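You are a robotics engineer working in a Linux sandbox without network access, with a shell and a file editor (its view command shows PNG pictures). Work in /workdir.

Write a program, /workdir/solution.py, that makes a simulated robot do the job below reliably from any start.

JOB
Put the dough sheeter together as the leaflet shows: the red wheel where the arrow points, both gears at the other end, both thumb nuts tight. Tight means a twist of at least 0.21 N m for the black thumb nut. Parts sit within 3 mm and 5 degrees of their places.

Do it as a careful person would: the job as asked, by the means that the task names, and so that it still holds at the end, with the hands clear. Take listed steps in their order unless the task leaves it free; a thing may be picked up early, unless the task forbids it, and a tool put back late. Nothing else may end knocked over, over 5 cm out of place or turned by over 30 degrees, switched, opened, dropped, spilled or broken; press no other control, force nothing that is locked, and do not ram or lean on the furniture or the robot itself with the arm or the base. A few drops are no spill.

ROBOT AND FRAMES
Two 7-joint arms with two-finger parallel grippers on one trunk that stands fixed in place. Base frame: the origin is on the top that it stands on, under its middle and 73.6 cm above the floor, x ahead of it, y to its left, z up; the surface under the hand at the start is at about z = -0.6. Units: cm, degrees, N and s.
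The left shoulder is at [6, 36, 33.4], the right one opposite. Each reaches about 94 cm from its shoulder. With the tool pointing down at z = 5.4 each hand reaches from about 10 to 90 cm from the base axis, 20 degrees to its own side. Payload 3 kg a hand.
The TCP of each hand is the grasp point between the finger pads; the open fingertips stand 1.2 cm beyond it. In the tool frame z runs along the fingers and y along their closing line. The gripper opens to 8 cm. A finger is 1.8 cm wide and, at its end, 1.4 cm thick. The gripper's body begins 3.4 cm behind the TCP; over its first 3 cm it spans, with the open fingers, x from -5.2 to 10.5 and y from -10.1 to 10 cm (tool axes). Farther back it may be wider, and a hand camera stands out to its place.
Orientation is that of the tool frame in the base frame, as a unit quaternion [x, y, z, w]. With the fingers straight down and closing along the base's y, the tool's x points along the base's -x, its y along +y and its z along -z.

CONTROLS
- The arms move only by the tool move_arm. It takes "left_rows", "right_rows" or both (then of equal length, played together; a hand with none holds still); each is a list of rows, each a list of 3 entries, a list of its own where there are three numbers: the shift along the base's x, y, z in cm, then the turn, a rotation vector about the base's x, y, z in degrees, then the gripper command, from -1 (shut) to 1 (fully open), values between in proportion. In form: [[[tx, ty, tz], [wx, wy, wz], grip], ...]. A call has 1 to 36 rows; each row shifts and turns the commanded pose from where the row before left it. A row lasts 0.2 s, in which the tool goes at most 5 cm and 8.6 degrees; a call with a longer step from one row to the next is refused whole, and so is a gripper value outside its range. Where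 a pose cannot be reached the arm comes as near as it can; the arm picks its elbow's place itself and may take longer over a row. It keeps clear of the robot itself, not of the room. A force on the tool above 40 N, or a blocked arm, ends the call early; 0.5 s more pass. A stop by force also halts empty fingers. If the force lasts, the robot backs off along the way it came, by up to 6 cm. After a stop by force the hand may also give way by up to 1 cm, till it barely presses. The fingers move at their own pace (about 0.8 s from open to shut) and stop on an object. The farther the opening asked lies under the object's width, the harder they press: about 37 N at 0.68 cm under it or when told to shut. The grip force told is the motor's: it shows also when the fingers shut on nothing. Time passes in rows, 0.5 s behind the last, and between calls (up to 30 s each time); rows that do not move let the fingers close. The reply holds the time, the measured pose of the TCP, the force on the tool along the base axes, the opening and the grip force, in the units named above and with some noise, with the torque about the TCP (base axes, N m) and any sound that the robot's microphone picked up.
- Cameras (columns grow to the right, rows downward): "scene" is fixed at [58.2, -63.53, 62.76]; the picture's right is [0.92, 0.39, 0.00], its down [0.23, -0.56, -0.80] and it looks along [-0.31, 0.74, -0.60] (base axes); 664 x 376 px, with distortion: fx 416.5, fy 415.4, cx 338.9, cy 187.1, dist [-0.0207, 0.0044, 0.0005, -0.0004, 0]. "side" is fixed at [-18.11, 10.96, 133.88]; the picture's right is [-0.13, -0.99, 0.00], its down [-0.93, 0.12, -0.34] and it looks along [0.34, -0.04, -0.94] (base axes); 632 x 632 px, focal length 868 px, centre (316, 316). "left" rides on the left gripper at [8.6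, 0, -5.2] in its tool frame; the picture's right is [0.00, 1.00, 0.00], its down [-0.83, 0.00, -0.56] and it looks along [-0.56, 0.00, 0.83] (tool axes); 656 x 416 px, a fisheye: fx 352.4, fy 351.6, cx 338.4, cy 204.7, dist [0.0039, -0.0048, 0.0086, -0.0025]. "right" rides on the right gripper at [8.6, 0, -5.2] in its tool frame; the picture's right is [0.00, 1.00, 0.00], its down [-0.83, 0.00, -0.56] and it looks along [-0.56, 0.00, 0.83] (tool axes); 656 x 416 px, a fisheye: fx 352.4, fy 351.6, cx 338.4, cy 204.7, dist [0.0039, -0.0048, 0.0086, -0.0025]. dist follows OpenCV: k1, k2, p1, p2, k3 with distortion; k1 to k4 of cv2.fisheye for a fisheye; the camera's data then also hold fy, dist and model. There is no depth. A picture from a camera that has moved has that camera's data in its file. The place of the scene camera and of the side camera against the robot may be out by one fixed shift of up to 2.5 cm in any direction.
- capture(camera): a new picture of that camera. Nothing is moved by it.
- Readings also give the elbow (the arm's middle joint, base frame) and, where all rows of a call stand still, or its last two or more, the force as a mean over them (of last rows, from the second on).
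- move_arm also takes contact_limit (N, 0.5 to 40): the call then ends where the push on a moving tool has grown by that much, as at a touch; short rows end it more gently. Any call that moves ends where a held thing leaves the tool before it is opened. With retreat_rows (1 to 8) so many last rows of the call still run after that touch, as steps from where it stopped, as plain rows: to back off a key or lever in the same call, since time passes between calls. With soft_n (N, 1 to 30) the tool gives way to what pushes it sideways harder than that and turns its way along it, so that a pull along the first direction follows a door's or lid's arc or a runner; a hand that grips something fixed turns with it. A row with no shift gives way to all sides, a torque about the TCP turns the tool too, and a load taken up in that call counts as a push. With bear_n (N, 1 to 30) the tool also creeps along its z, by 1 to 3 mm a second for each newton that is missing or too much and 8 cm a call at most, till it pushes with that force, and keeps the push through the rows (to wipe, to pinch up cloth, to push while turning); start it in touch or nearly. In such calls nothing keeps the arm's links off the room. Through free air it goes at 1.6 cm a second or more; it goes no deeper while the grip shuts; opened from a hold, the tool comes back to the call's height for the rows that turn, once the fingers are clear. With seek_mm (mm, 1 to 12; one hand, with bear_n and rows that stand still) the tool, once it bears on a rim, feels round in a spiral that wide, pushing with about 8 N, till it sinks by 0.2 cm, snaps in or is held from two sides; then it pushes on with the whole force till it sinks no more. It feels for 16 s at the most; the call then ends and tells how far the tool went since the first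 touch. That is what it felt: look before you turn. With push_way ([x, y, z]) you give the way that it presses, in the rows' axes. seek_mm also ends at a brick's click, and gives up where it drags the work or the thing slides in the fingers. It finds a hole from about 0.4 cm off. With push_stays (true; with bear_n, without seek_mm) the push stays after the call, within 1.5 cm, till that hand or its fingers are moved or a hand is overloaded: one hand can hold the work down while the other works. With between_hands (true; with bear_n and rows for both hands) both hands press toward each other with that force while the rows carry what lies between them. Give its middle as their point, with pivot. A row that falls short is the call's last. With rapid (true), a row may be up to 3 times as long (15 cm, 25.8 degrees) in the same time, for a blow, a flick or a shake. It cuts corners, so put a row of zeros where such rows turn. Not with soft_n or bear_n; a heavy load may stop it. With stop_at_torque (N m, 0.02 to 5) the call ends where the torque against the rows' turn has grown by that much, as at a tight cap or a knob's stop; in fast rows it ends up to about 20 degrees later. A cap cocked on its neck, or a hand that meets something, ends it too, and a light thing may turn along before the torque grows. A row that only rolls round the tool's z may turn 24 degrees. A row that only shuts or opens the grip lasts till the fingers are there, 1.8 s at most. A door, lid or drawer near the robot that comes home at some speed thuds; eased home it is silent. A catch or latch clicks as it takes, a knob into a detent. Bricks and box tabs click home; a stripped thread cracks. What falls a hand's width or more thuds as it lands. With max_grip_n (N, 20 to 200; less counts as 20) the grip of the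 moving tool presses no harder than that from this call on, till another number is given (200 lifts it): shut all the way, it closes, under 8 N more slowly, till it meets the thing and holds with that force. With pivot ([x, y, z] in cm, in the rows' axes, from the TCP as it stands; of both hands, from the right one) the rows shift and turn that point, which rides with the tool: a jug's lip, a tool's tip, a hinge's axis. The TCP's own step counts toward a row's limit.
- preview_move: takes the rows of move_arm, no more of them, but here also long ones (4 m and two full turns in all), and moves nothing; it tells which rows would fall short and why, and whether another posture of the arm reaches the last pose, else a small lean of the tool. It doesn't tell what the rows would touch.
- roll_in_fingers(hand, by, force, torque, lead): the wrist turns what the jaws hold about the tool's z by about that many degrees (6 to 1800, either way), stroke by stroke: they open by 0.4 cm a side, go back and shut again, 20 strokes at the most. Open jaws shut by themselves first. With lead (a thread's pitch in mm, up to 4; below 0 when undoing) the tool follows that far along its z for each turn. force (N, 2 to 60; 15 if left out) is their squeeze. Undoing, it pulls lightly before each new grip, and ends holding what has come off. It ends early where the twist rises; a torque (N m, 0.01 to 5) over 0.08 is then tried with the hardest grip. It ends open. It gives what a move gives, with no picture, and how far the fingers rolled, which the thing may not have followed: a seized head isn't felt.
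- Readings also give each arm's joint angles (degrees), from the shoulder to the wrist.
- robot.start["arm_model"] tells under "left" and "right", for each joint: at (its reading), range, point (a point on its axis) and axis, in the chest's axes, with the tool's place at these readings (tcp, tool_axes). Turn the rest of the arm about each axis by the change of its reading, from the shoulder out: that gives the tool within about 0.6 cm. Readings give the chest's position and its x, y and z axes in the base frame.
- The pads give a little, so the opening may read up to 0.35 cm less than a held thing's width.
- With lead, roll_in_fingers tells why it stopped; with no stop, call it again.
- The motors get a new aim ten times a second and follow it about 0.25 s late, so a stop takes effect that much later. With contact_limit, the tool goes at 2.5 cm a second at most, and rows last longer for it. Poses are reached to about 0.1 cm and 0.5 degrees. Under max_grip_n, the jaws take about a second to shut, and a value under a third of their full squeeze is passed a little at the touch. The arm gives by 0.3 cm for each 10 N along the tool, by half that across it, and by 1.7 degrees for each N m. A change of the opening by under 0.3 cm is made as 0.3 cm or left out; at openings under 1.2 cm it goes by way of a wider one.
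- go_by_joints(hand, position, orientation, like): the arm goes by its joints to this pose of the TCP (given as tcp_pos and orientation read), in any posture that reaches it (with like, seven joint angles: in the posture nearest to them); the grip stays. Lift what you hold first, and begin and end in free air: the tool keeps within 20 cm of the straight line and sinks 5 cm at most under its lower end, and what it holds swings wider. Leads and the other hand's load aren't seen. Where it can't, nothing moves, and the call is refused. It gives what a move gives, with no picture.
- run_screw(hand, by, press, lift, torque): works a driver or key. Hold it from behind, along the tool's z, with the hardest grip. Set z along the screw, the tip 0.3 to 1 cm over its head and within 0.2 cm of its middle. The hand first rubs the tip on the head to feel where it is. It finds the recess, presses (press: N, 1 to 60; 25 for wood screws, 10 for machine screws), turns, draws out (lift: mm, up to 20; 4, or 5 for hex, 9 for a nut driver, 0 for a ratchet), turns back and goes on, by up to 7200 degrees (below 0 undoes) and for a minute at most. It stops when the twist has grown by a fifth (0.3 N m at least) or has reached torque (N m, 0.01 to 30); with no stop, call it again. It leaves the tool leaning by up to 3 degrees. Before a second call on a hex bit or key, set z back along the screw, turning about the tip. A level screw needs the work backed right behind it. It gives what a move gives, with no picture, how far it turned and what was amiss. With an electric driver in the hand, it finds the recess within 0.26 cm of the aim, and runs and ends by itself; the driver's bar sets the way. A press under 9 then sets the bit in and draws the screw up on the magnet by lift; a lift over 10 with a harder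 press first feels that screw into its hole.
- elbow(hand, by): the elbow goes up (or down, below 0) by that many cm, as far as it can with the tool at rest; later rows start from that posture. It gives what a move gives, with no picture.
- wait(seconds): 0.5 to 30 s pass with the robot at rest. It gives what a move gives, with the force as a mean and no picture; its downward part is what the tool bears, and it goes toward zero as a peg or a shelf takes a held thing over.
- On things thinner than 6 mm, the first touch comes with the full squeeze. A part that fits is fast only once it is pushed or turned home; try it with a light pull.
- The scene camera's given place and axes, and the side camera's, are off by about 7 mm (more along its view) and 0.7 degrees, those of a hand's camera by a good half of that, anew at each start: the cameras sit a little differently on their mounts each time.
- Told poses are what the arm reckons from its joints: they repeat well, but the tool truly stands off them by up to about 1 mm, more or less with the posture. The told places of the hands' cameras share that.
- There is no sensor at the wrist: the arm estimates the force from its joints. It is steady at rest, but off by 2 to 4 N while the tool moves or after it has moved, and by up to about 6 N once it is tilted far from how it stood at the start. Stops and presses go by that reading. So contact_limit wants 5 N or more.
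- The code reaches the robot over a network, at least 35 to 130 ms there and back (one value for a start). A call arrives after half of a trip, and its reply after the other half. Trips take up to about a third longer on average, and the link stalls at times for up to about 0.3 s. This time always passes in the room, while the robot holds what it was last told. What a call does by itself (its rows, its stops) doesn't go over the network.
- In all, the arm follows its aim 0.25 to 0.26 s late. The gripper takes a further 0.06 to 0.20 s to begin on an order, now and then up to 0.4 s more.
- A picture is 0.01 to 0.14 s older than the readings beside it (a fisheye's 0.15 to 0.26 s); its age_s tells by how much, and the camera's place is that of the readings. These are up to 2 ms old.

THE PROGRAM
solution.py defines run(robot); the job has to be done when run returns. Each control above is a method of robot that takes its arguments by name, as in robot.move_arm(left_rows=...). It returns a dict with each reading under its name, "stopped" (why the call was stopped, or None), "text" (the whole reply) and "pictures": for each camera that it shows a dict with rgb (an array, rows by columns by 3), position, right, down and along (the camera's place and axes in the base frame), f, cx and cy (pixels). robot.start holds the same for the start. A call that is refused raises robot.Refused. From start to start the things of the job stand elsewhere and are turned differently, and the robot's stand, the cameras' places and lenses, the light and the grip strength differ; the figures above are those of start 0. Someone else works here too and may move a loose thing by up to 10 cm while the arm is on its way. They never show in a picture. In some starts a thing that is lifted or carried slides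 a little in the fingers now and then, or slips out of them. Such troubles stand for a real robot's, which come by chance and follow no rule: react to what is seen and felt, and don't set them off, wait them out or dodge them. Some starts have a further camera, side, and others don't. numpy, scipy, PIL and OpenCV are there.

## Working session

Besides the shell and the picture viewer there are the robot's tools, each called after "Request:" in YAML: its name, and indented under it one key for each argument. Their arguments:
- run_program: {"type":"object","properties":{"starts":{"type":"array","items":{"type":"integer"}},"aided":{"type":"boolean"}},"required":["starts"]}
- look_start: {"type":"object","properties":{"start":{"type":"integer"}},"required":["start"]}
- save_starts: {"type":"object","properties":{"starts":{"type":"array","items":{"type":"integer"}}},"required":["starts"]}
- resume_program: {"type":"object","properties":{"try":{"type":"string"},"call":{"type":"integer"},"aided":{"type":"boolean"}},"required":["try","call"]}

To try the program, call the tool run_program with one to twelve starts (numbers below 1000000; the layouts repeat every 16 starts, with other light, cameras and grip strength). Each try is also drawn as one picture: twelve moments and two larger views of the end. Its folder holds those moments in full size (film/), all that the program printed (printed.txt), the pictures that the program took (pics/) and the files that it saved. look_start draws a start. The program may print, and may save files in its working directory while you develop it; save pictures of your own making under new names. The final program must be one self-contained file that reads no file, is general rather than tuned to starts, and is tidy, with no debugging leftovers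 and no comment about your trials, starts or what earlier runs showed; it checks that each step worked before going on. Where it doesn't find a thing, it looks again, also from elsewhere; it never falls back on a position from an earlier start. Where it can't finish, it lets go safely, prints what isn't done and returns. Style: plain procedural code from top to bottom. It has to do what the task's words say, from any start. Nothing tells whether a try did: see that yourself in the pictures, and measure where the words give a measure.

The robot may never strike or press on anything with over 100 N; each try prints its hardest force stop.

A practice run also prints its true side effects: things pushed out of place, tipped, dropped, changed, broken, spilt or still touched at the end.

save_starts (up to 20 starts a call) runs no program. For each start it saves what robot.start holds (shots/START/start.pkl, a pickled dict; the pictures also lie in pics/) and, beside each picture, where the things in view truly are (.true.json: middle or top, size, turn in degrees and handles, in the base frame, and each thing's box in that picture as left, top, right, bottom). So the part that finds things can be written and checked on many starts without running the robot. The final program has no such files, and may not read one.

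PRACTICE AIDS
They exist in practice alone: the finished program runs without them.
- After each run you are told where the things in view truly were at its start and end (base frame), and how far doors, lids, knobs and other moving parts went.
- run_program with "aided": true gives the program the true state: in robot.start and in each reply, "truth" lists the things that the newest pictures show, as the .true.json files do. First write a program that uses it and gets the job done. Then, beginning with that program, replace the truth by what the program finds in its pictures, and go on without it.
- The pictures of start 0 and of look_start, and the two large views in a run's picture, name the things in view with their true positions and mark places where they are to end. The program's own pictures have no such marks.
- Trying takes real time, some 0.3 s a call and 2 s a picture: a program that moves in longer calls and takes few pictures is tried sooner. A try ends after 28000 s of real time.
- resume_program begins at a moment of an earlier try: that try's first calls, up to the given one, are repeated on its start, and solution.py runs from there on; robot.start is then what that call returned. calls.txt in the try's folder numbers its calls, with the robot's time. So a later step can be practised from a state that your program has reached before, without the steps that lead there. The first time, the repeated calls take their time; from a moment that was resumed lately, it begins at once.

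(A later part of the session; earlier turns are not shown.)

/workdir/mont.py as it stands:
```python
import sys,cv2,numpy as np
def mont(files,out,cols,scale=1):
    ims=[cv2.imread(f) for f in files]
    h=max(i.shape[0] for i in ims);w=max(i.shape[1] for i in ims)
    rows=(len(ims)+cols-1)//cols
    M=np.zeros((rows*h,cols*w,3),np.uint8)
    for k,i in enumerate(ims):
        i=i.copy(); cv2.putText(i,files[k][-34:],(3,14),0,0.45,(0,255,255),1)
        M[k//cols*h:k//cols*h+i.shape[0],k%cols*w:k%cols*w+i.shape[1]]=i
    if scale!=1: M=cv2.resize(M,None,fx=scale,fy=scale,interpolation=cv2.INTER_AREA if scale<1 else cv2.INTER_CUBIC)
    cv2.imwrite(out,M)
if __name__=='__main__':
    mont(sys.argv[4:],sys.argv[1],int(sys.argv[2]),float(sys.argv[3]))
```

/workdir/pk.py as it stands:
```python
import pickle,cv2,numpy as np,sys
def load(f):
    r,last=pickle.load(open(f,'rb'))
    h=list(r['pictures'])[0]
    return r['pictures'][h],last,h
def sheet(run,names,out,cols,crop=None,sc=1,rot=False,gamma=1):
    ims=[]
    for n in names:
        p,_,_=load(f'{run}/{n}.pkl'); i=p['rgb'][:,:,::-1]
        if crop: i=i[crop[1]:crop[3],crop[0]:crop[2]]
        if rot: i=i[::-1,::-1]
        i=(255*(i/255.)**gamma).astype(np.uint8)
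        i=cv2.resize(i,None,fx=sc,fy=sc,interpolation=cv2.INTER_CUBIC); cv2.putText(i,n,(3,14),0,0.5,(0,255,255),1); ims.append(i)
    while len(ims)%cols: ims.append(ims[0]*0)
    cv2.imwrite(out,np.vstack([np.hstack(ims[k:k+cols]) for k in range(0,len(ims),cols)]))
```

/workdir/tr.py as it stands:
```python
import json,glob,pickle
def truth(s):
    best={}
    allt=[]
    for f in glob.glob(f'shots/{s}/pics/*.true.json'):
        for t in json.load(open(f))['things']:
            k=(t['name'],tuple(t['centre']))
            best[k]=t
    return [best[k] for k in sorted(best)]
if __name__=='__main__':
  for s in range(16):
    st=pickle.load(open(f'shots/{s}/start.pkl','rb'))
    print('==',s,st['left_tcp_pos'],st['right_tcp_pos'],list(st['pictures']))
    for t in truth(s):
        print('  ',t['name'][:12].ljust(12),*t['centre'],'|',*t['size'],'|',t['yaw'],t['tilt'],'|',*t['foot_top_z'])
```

View /workdir/v/a.png

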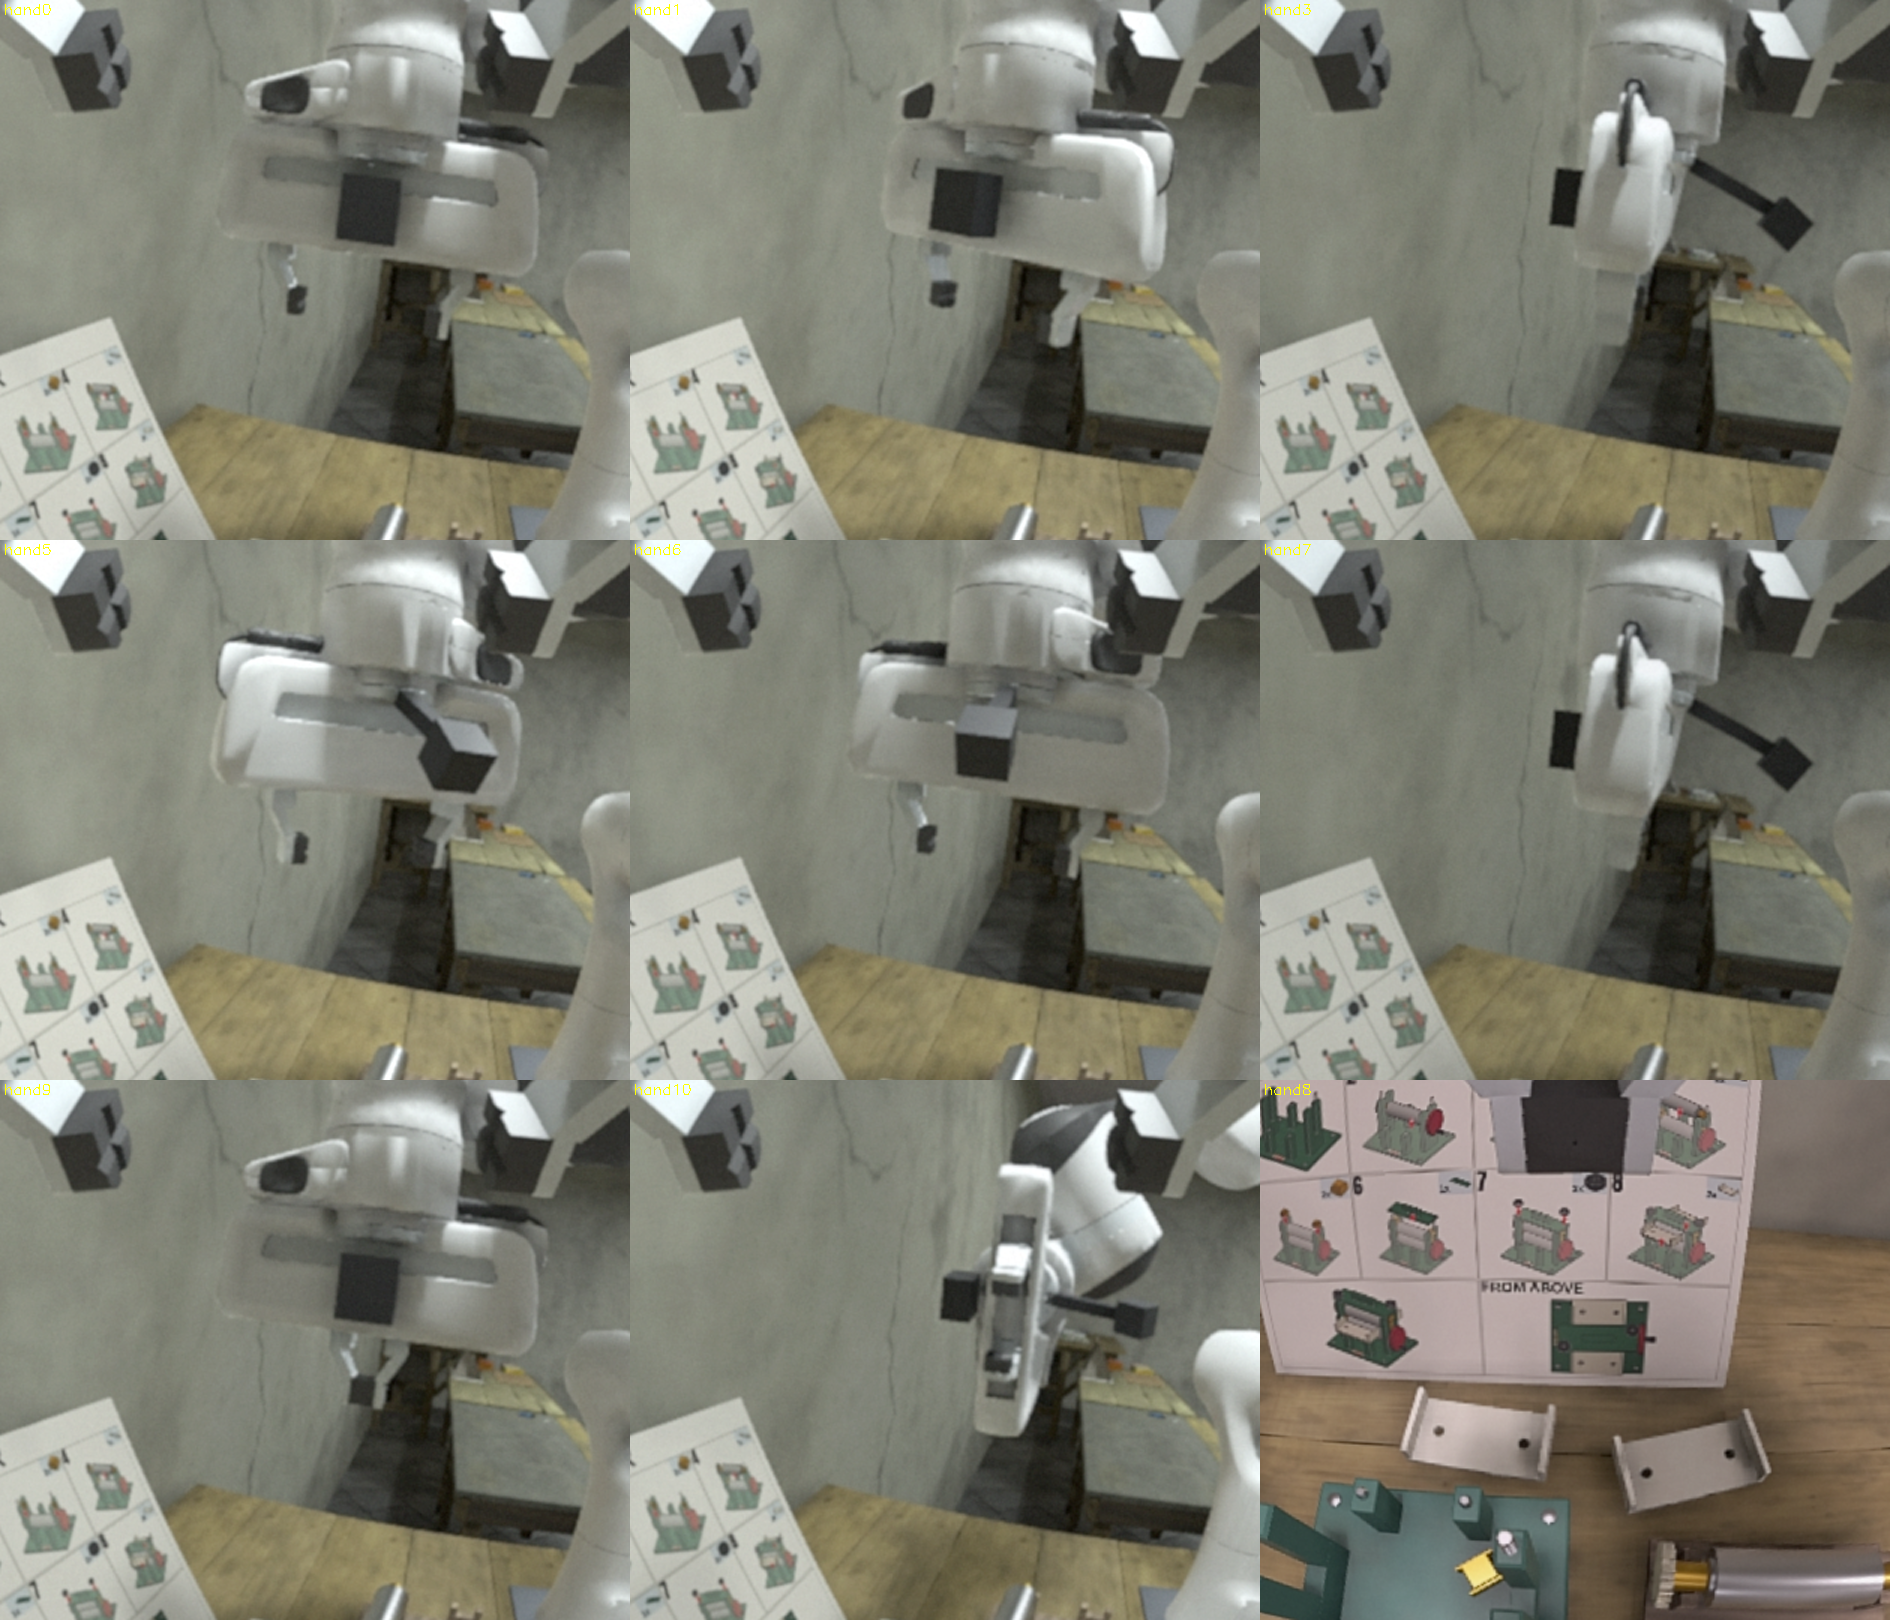

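View /workdir/v/b.png

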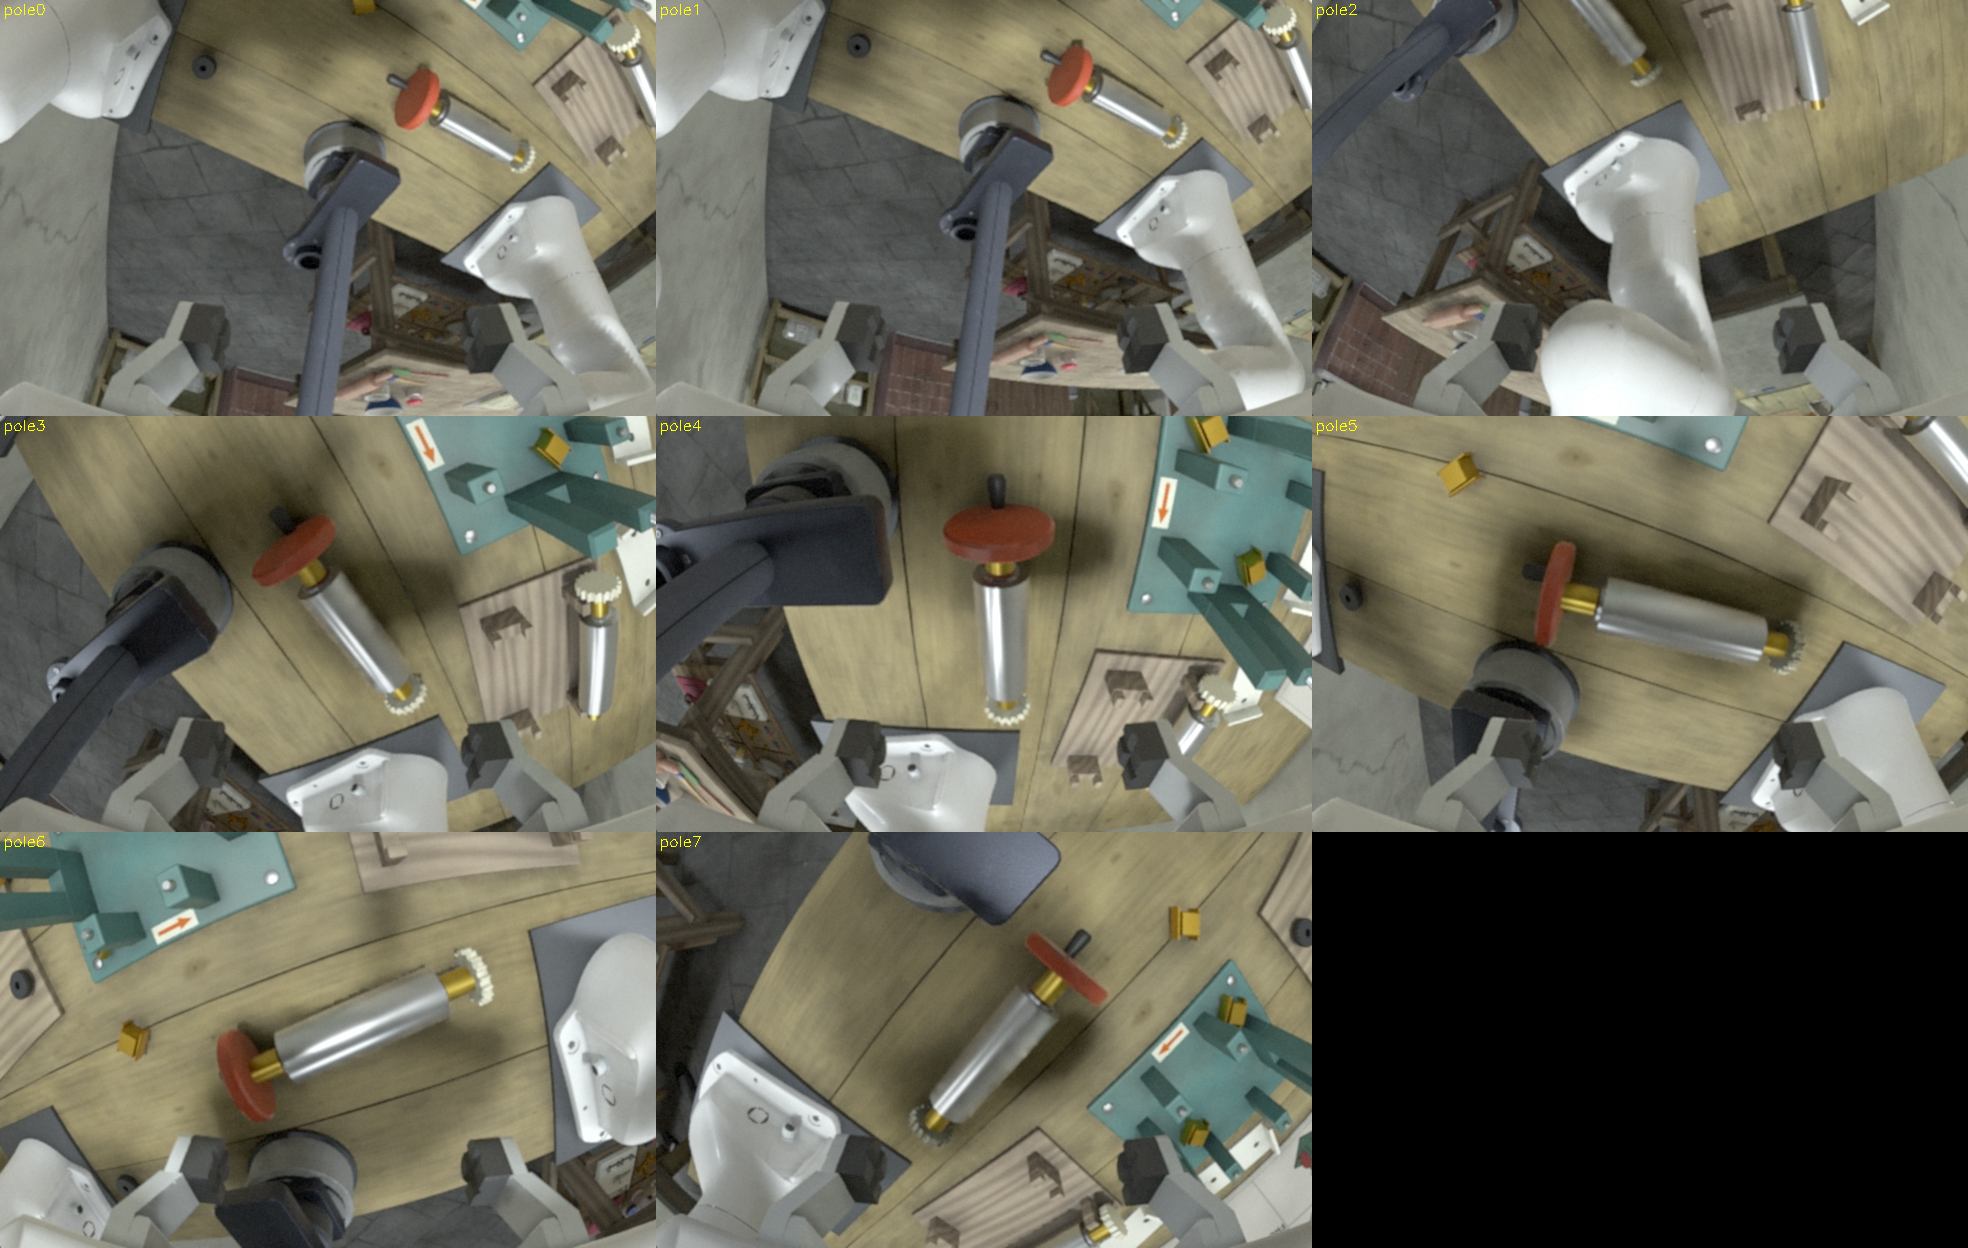

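```bash
cd /workdir; cat > t1.py <<'E'
from pk import *
import glob
from scipy.spatial.transform import Rotation as Rot
np.set_printoptions(precision=3,suppress=True,linewidth=150)
for s in range(8):
    st=pickle.load(open(f'shots/{s}/start.pkl','rb'))
    for h in ('left','right'):
        p=st['pictures'][h]; R=Rot.from_quat(st[h+'_orientation']).as_matrix()
        print(s,h,R.T@(p['position']-st[h+'_tcp_pos']),R.T@p['along'],p['f'],p['cx'],p['cy'],p['rgb'].shape,st['arm_model'][h]['point'][0],st['chest position'])
for f in sorted(glob.glob('runs/003_start0/*.pkl'))[::4]:
    p,l,h=load(f)
    if h not in('left','right'): continue
    R=Rot.from_quat(l[h+'_orientation']).as_matrix()
    print(f[-12:],h,R.T@(p['position']-l[h+'_tcp_pos']),R.T@p['along'],R.T@p['right'],p['age_s'])
E
python t1.py; python mont.py v/a.png 4 0.72 shots/{0,1,2,3,4,5,6,7,8,9,10,11,12,13,14,15}/pics/000_scene.png
```

```text
0 left [ 8.5   0.01 -5.13] [-0.563  0.     0.827] 352.4 338.4 204.7 (416, 656, 3) [6.0, 36.0, 0.0] [-0.02, -0.0, 33.4]
0 right [ 8.61 -0.11 -5.09] [-0.562  0.     0.827] 352.4 338.4 204.7 (416, 656, 3) [6.0, -36.0, 0.0] [-0.02, -0.0, 33.4]
1 left [ 8.5   0.05 -5.12] [-0.563 -0.001  0.827] 352.4 338.4 204.7 (416, 656, 3) [6.0, 36.0, 0.0] [-0.0, -0.01, 33.4]
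1 right [ 8.57  -0.11  -5.097] [-0.562 -0.     0.827] 352.4 338.4 204.7 (416, 656, 3) [6.0, -36.0, 0.0] [-0.0, -0.01, 33.4]
2 left [ 8.51  0.02 -5.12] [-0.561 -0.001  0.828] 352.4 338.4 204.7 (416, 656, 3) [6.0, 36.0, 0.0] [-0.02, -0.01, 33.39]
2 right [ 8.6   -0.09  -5.077] [-0.561 -0.002  0.828] 352.4 338.4 204.7 (416, 656, 3) [6.0, -36.0, 0.0] [-0.02, -0.01, 33.39]
3 left [ 8.51  0.02 -5.12] [-0.563  0.001  0.826] 352.4 338.4 204.7 (416, 656, 3) [6.0, 36.0, 0.0] [0.01, -0.0, 33.41]
3 right [ 8.58 -0.09 -5.08] [-0.563  0.001  0.827] 352.4 338.4 204.7 (416, 656, 3) [6.0, -36.0, 0.0] [0.01, -0.0, 33.41]
4 left [ 8.48  0.02 -5.12] [-0.562 -0.001  0.827] 352.4 338.4 204.7 (416, 656, 3) [6.0, 36.0, 0.0] [-0.01, -0.0, 33.41]
4 right [ 8.6  -0.08 -5.07] [-0.561 -0.     0.828] 352.4 338.4 204.7 (416, 656, 3) [6.0, -36.0, 0.0] [-0.01, -0.0, 33.41]
5 left [ 8.52  0.02 -5.09] [-0.562 -0.     0.827] 352.4 338.4 204.7 (416, 656, 3) [6.0, 36.0, 0.0] [0.01, -0.02, 33.42]
5 right [ 8.57 -0.15 -5.07] [-0.563  0.     0.826] 352.4 338.4 204.7 (416, 656, 3) [6.0, -36.0, 0.0] [0.01, -0.02, 33.42]
6 left [ 8.5   0.02 -5.1 ] [-0.561 -0.     0.828] 352.4 338.4 204.7 (416, 656, 3) [6.0, 36.0, 0.0] [-0.02, -0.0, 33.4]
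6 right [ 8.58  -0.117 -5.08 ] [-0.562  0.001  0.827] 352.4 338.4 204.7 (416, 656, 3) [6.0, -36.0, 0.0] [-0.02, -0.0, 33.4]
7 left [ 8.51  0.02 -5.1 ] [-0.562  0.     0.827] 352.4 338.4 204.7 (416, 656, 3) [6.0, 36.0, 0.0] [0.01, 0.0, 33.42]
7 right [ 8.58 -0.1  -5.08] [-0.562  0.001  0.827] 352.4 338.4 204.7 (416, 656, 3) [6.0, -36.0, 0.0] [0.01, 0.0, 33.42]
0/block0.pkl left [ 8.481  0.001 -5.095] [-0.562  0.001  0.827] [ 0.001  1.    -0.001] 0.213
0/block4.pkl left [ 8.49   0.045 -5.143] [-0.562 -0.003  0.827] [-0.003  1.     0.002] 0.203
/bridge3.pkl left [ 8.519  0.026 -5.112] [-0.562  0.     0.827] [0.001 1.    0.   ] 0.187
art0/fr2.pkl left [ 8.504  0.06  -5.114] [-0.564 -0.001  0.826] [-0.     1.     0.001] 0.215
art0/fr6.pkl left [ 8.53   0.033 -5.115] [-0.563  0.001  0.827] [ 0.     1.    -0.001] 0.212
t0/leaf3.pkl right [ 8.591 -0.082 -5.067] [-0.563  0.     0.826] [0. 1. 0.] 0.218
t0/leaf7.pkl right [ 8.603 -0.148 -5.004] [-0.562  0.     0.827] [0.001 1.    0.   ] 0.19
0/plain0.pkl right [ 8.6   -0.1   -5.107] [-0.56  -0.001  0.829] [-0.     1.     0.001] 0.207
0/plain4.pkl right [ 8.589 -0.089 -5.058] [-0.564 -0.001  0.826] [0.001 1.    0.002] 0.215
0/plate3.pkl right [ 8.638 -0.124 -5.082] [-0.562  0.002  0.827] [ 0.001  1.    -0.002] 0.197
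0/wheel0.pkl right [ 8.57  -0.126 -5.077] [-0.562 -0.     0.827] [0. 1. 0.] 0.216
0/wheel4.pkl right [ 8.579 -0.081 -5.09 ] [-0.562  0.     0.827] [-0.001  1.    -0.001] 0.195
```

View /workdir/v/a.png

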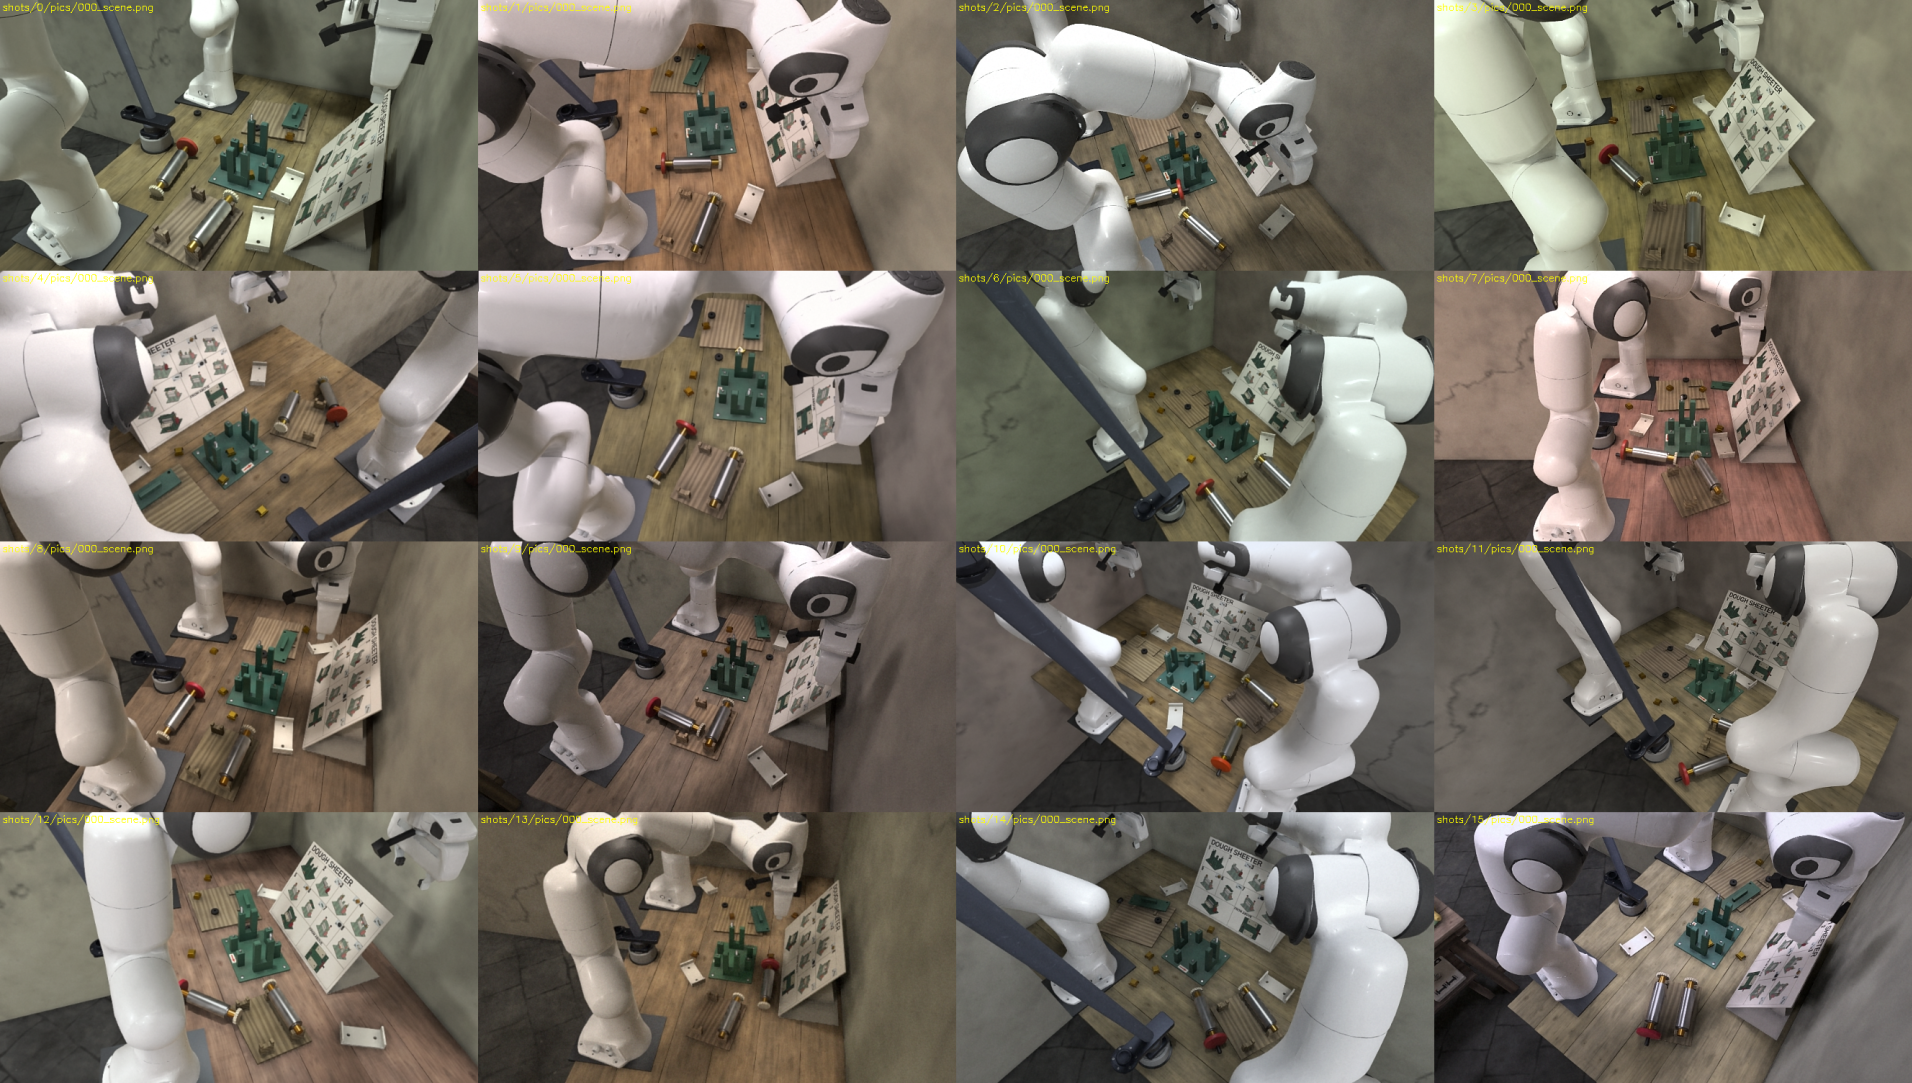

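```bash
cd /workdir; cat > t2.py <<'E'
from pk import *
np.set_printoptions(precision=2,suppress=True,linewidth=150)
def ray(p,u,v):
    x=(u-p['cx'])/p['f']; y=(v-p['cy'])/p['fy']; th=np.hypot(x,y)
    d=np.array([np.sin(th)*x/th,np.sin(th)*y/th,np.cos(th)])
    return np.array([p['right'],p['down'],p['along']]).T@d
def tri(obs):
    A=np.zeros((3,3));b=np.zeros(3)
    for p,u,v in obs:
        d=ray(p,u,v);M=np.eye(3)-np.outer(d,d);A+=M;b+=M@p['position']
    return np.linalg.solve(A,b)
if __name__=='__main__':
    f0=load('runs/002_start0/f0.pkl')[0];f1=load('runs/002_start0/f1.pkl')[0]
    for n,a,b in [('stud+',(696,424),(1697,322)),('stud-',(317,484),(1268,428)),('pin',(413,219),(1407,201)),('pin',(580,221),(1560,203)),('pin',(432,418),(1408,448)),('pin',(561,420),(1548,450)),('bolt',(341,155),(1340,188)),('bolt',(660,156),(1629,194)),('cor',(316,129),(1319,166)),('cor',(688,133),(1652,172)),('post',(310,378),(1288,303))]:
        print(n,tri([(f0,a[0]/1.5,a[1]/1.5),(f1,(b[0]-984)/1.5,b[1]/1.5)]))
    st=pickle.load(open('shots/0/start.pkl','rb'));p=st['pictures']['left']
    for u,v in [(500,228),(545,10),(520,140),(225,222),(350,226)]:
        d=ray(p,u,v); print(p['position']+d*(-0.6-p['position'][2])/d[2])
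E
python t2.py
```

```text
stud+ [31.03  7.77 14.95]
stud- [35.11 -7.18 14.64]
pin [26.86 -3.09  6.7 ]
pin [26.95  4.09  6.84]
pin [39.52 -3.44  6.26]
pin [39.48  3.93  6.46]
bolt [25.73 -8.16  0.29]
bolt [26.03  9.31 -0.02]
cor [24.27 -9.67 -0.27]
cor [24.6  10.78 -0.02]
post [30.8  -6.82 12.65]
[74.   61.68 -0.6 ]
[42.15 61.2  -0.6 ]
[59.42 60.91 -0.6 ]
[72.76 20.74 -0.6 ]
[73.34 38.72 -0.6 ]
```

Request:
save_starts:
  starts: [16,17,26,42]

```text
shots/16: start.pkl, pics/000_scene.true.json, pics/000_right.true.json, pics/000_left.true.json, pics/000_side.true.json
shots/17: start.pkl, pics/000_scene.true.json, pics/000_right.true.json, pics/000_left.true.json, pics/000_side.true.json
shots/26: start.pkl, pics/000_scene.true.json, pics/000_right.true.json, pics/000_left.true.json, pics/000_side.true.json
shots/42: start.pkl, pics/000_scene.true.json, pics/000_right.true.json, pics/000_left.true.json, pics/000_side.true.json
```

```bash
cd /workdir; python -c "
from tr import *
for s in (0,16,10,26,42):
    print(s,[(t['name'][:7],t['centre'],t['yaw'],t['tilt'],t['size'][0]) for t in truth(s)][:7])
"
```

```text
0 [('black t', [3.6, 21.1, 0.2], 140.0, 0, 3.0), ('black t', [28.9, 19.2, 1.2], -11.0, 0, 3.0), ('brass b', [18.6, 8.8, 0.5], 43.0, 0, 2.3), ('brass b', [27.7, 6.9, 1.3], -144.0, 0, 2.3), ('brass b', [35.3, -3.7, 1.3], 33.0, 0, 2.3), ('brass b', [41.0, 18.8, 1.6], 91.0, 0, 2.3), ('green b', [39.4, 32.2, 2.7], 90.0, 0, 17.0)]
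16 [('black t', [3.6, 21.1, 0.2], 140.0, 0, 3.0), ('black t', [28.9, 19.2, 1.2], -11.0, 0, 3.0), ('brass b', [18.6, 8.8, 0.5], 43.0, 0, 2.3), ('brass b', [27.7, 6.9, 1.3], -144.0, 0, 2.3), ('brass b', [35.3, -3.7, 1.3], 33.0, 0, 2.3), ('brass b', [41.0, 18.8, 1.6], 91.0, 0, 2.3), ('green b', [39.4, 32.2, 2.7], 90.0, 0, 17.0)]
10 [('black t', [36.1, 41.7, 1.0], -118.0, 0, 3.2), ('black t', [36.2, 55.4, 0.4], 143.0, 36, 3.2), ('brass b', [15.5, 21.5, 0.3], 153.0, 0, 2.4), ('brass b', [32.3, 60.8, 0.3], -3.0, 0, 2.4), ('brass b', [34.4, 5.0, 1.2], -58.0, 0, 2.4), ('brass b', [46.4, 50.7, 0.4], -150.0, 90, 2.4), ('green b', [44.5, 22.3, 1.4], 122.0, 5, 17.9)]
26 [('black t', [36.1, 41.7, 1.0], -118.0, 0, 3.2), ('black t', [36.2, 55.4, 0.4], 143.0, 36, 3.2), ('brass b', [15.5, 21.5, 0.3], 153.0, 0, 2.4), ('brass b', [32.3, 60.8, 0.3], -3.0, 0, 2.4), ('brass b', [34.4, 5.0, 1.2], -58.0, 0, 2.4), ('brass b', [46.4, 50.7, 0.4], -150.0, 90, 2.4), ('green b', [44.5, 22.3, 1.4], 122.0, 5, 17.9)]
42 [('black t', [36.1, 41.7, 1.0], -118.0, 0, 3.2), ('black t', [36.2, 55.4, 0.4], 143.0, 36, 3.2), ('brass b', [15.5, 21.5, 0.3], 153.0, 0, 2.4), ('brass b', [32.3, 60.8, 0.3], -3.0, 0, 2.4), ('brass b', [34.4, 5.0, 1.2], -58.0, 0, 2.4), ('brass b', [46.4, 50.7, 0.4], -150.0, 90, 2.4), ('green b', [44.5, 22.3, 1.4], 122.0, 5, 17.9)]
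```

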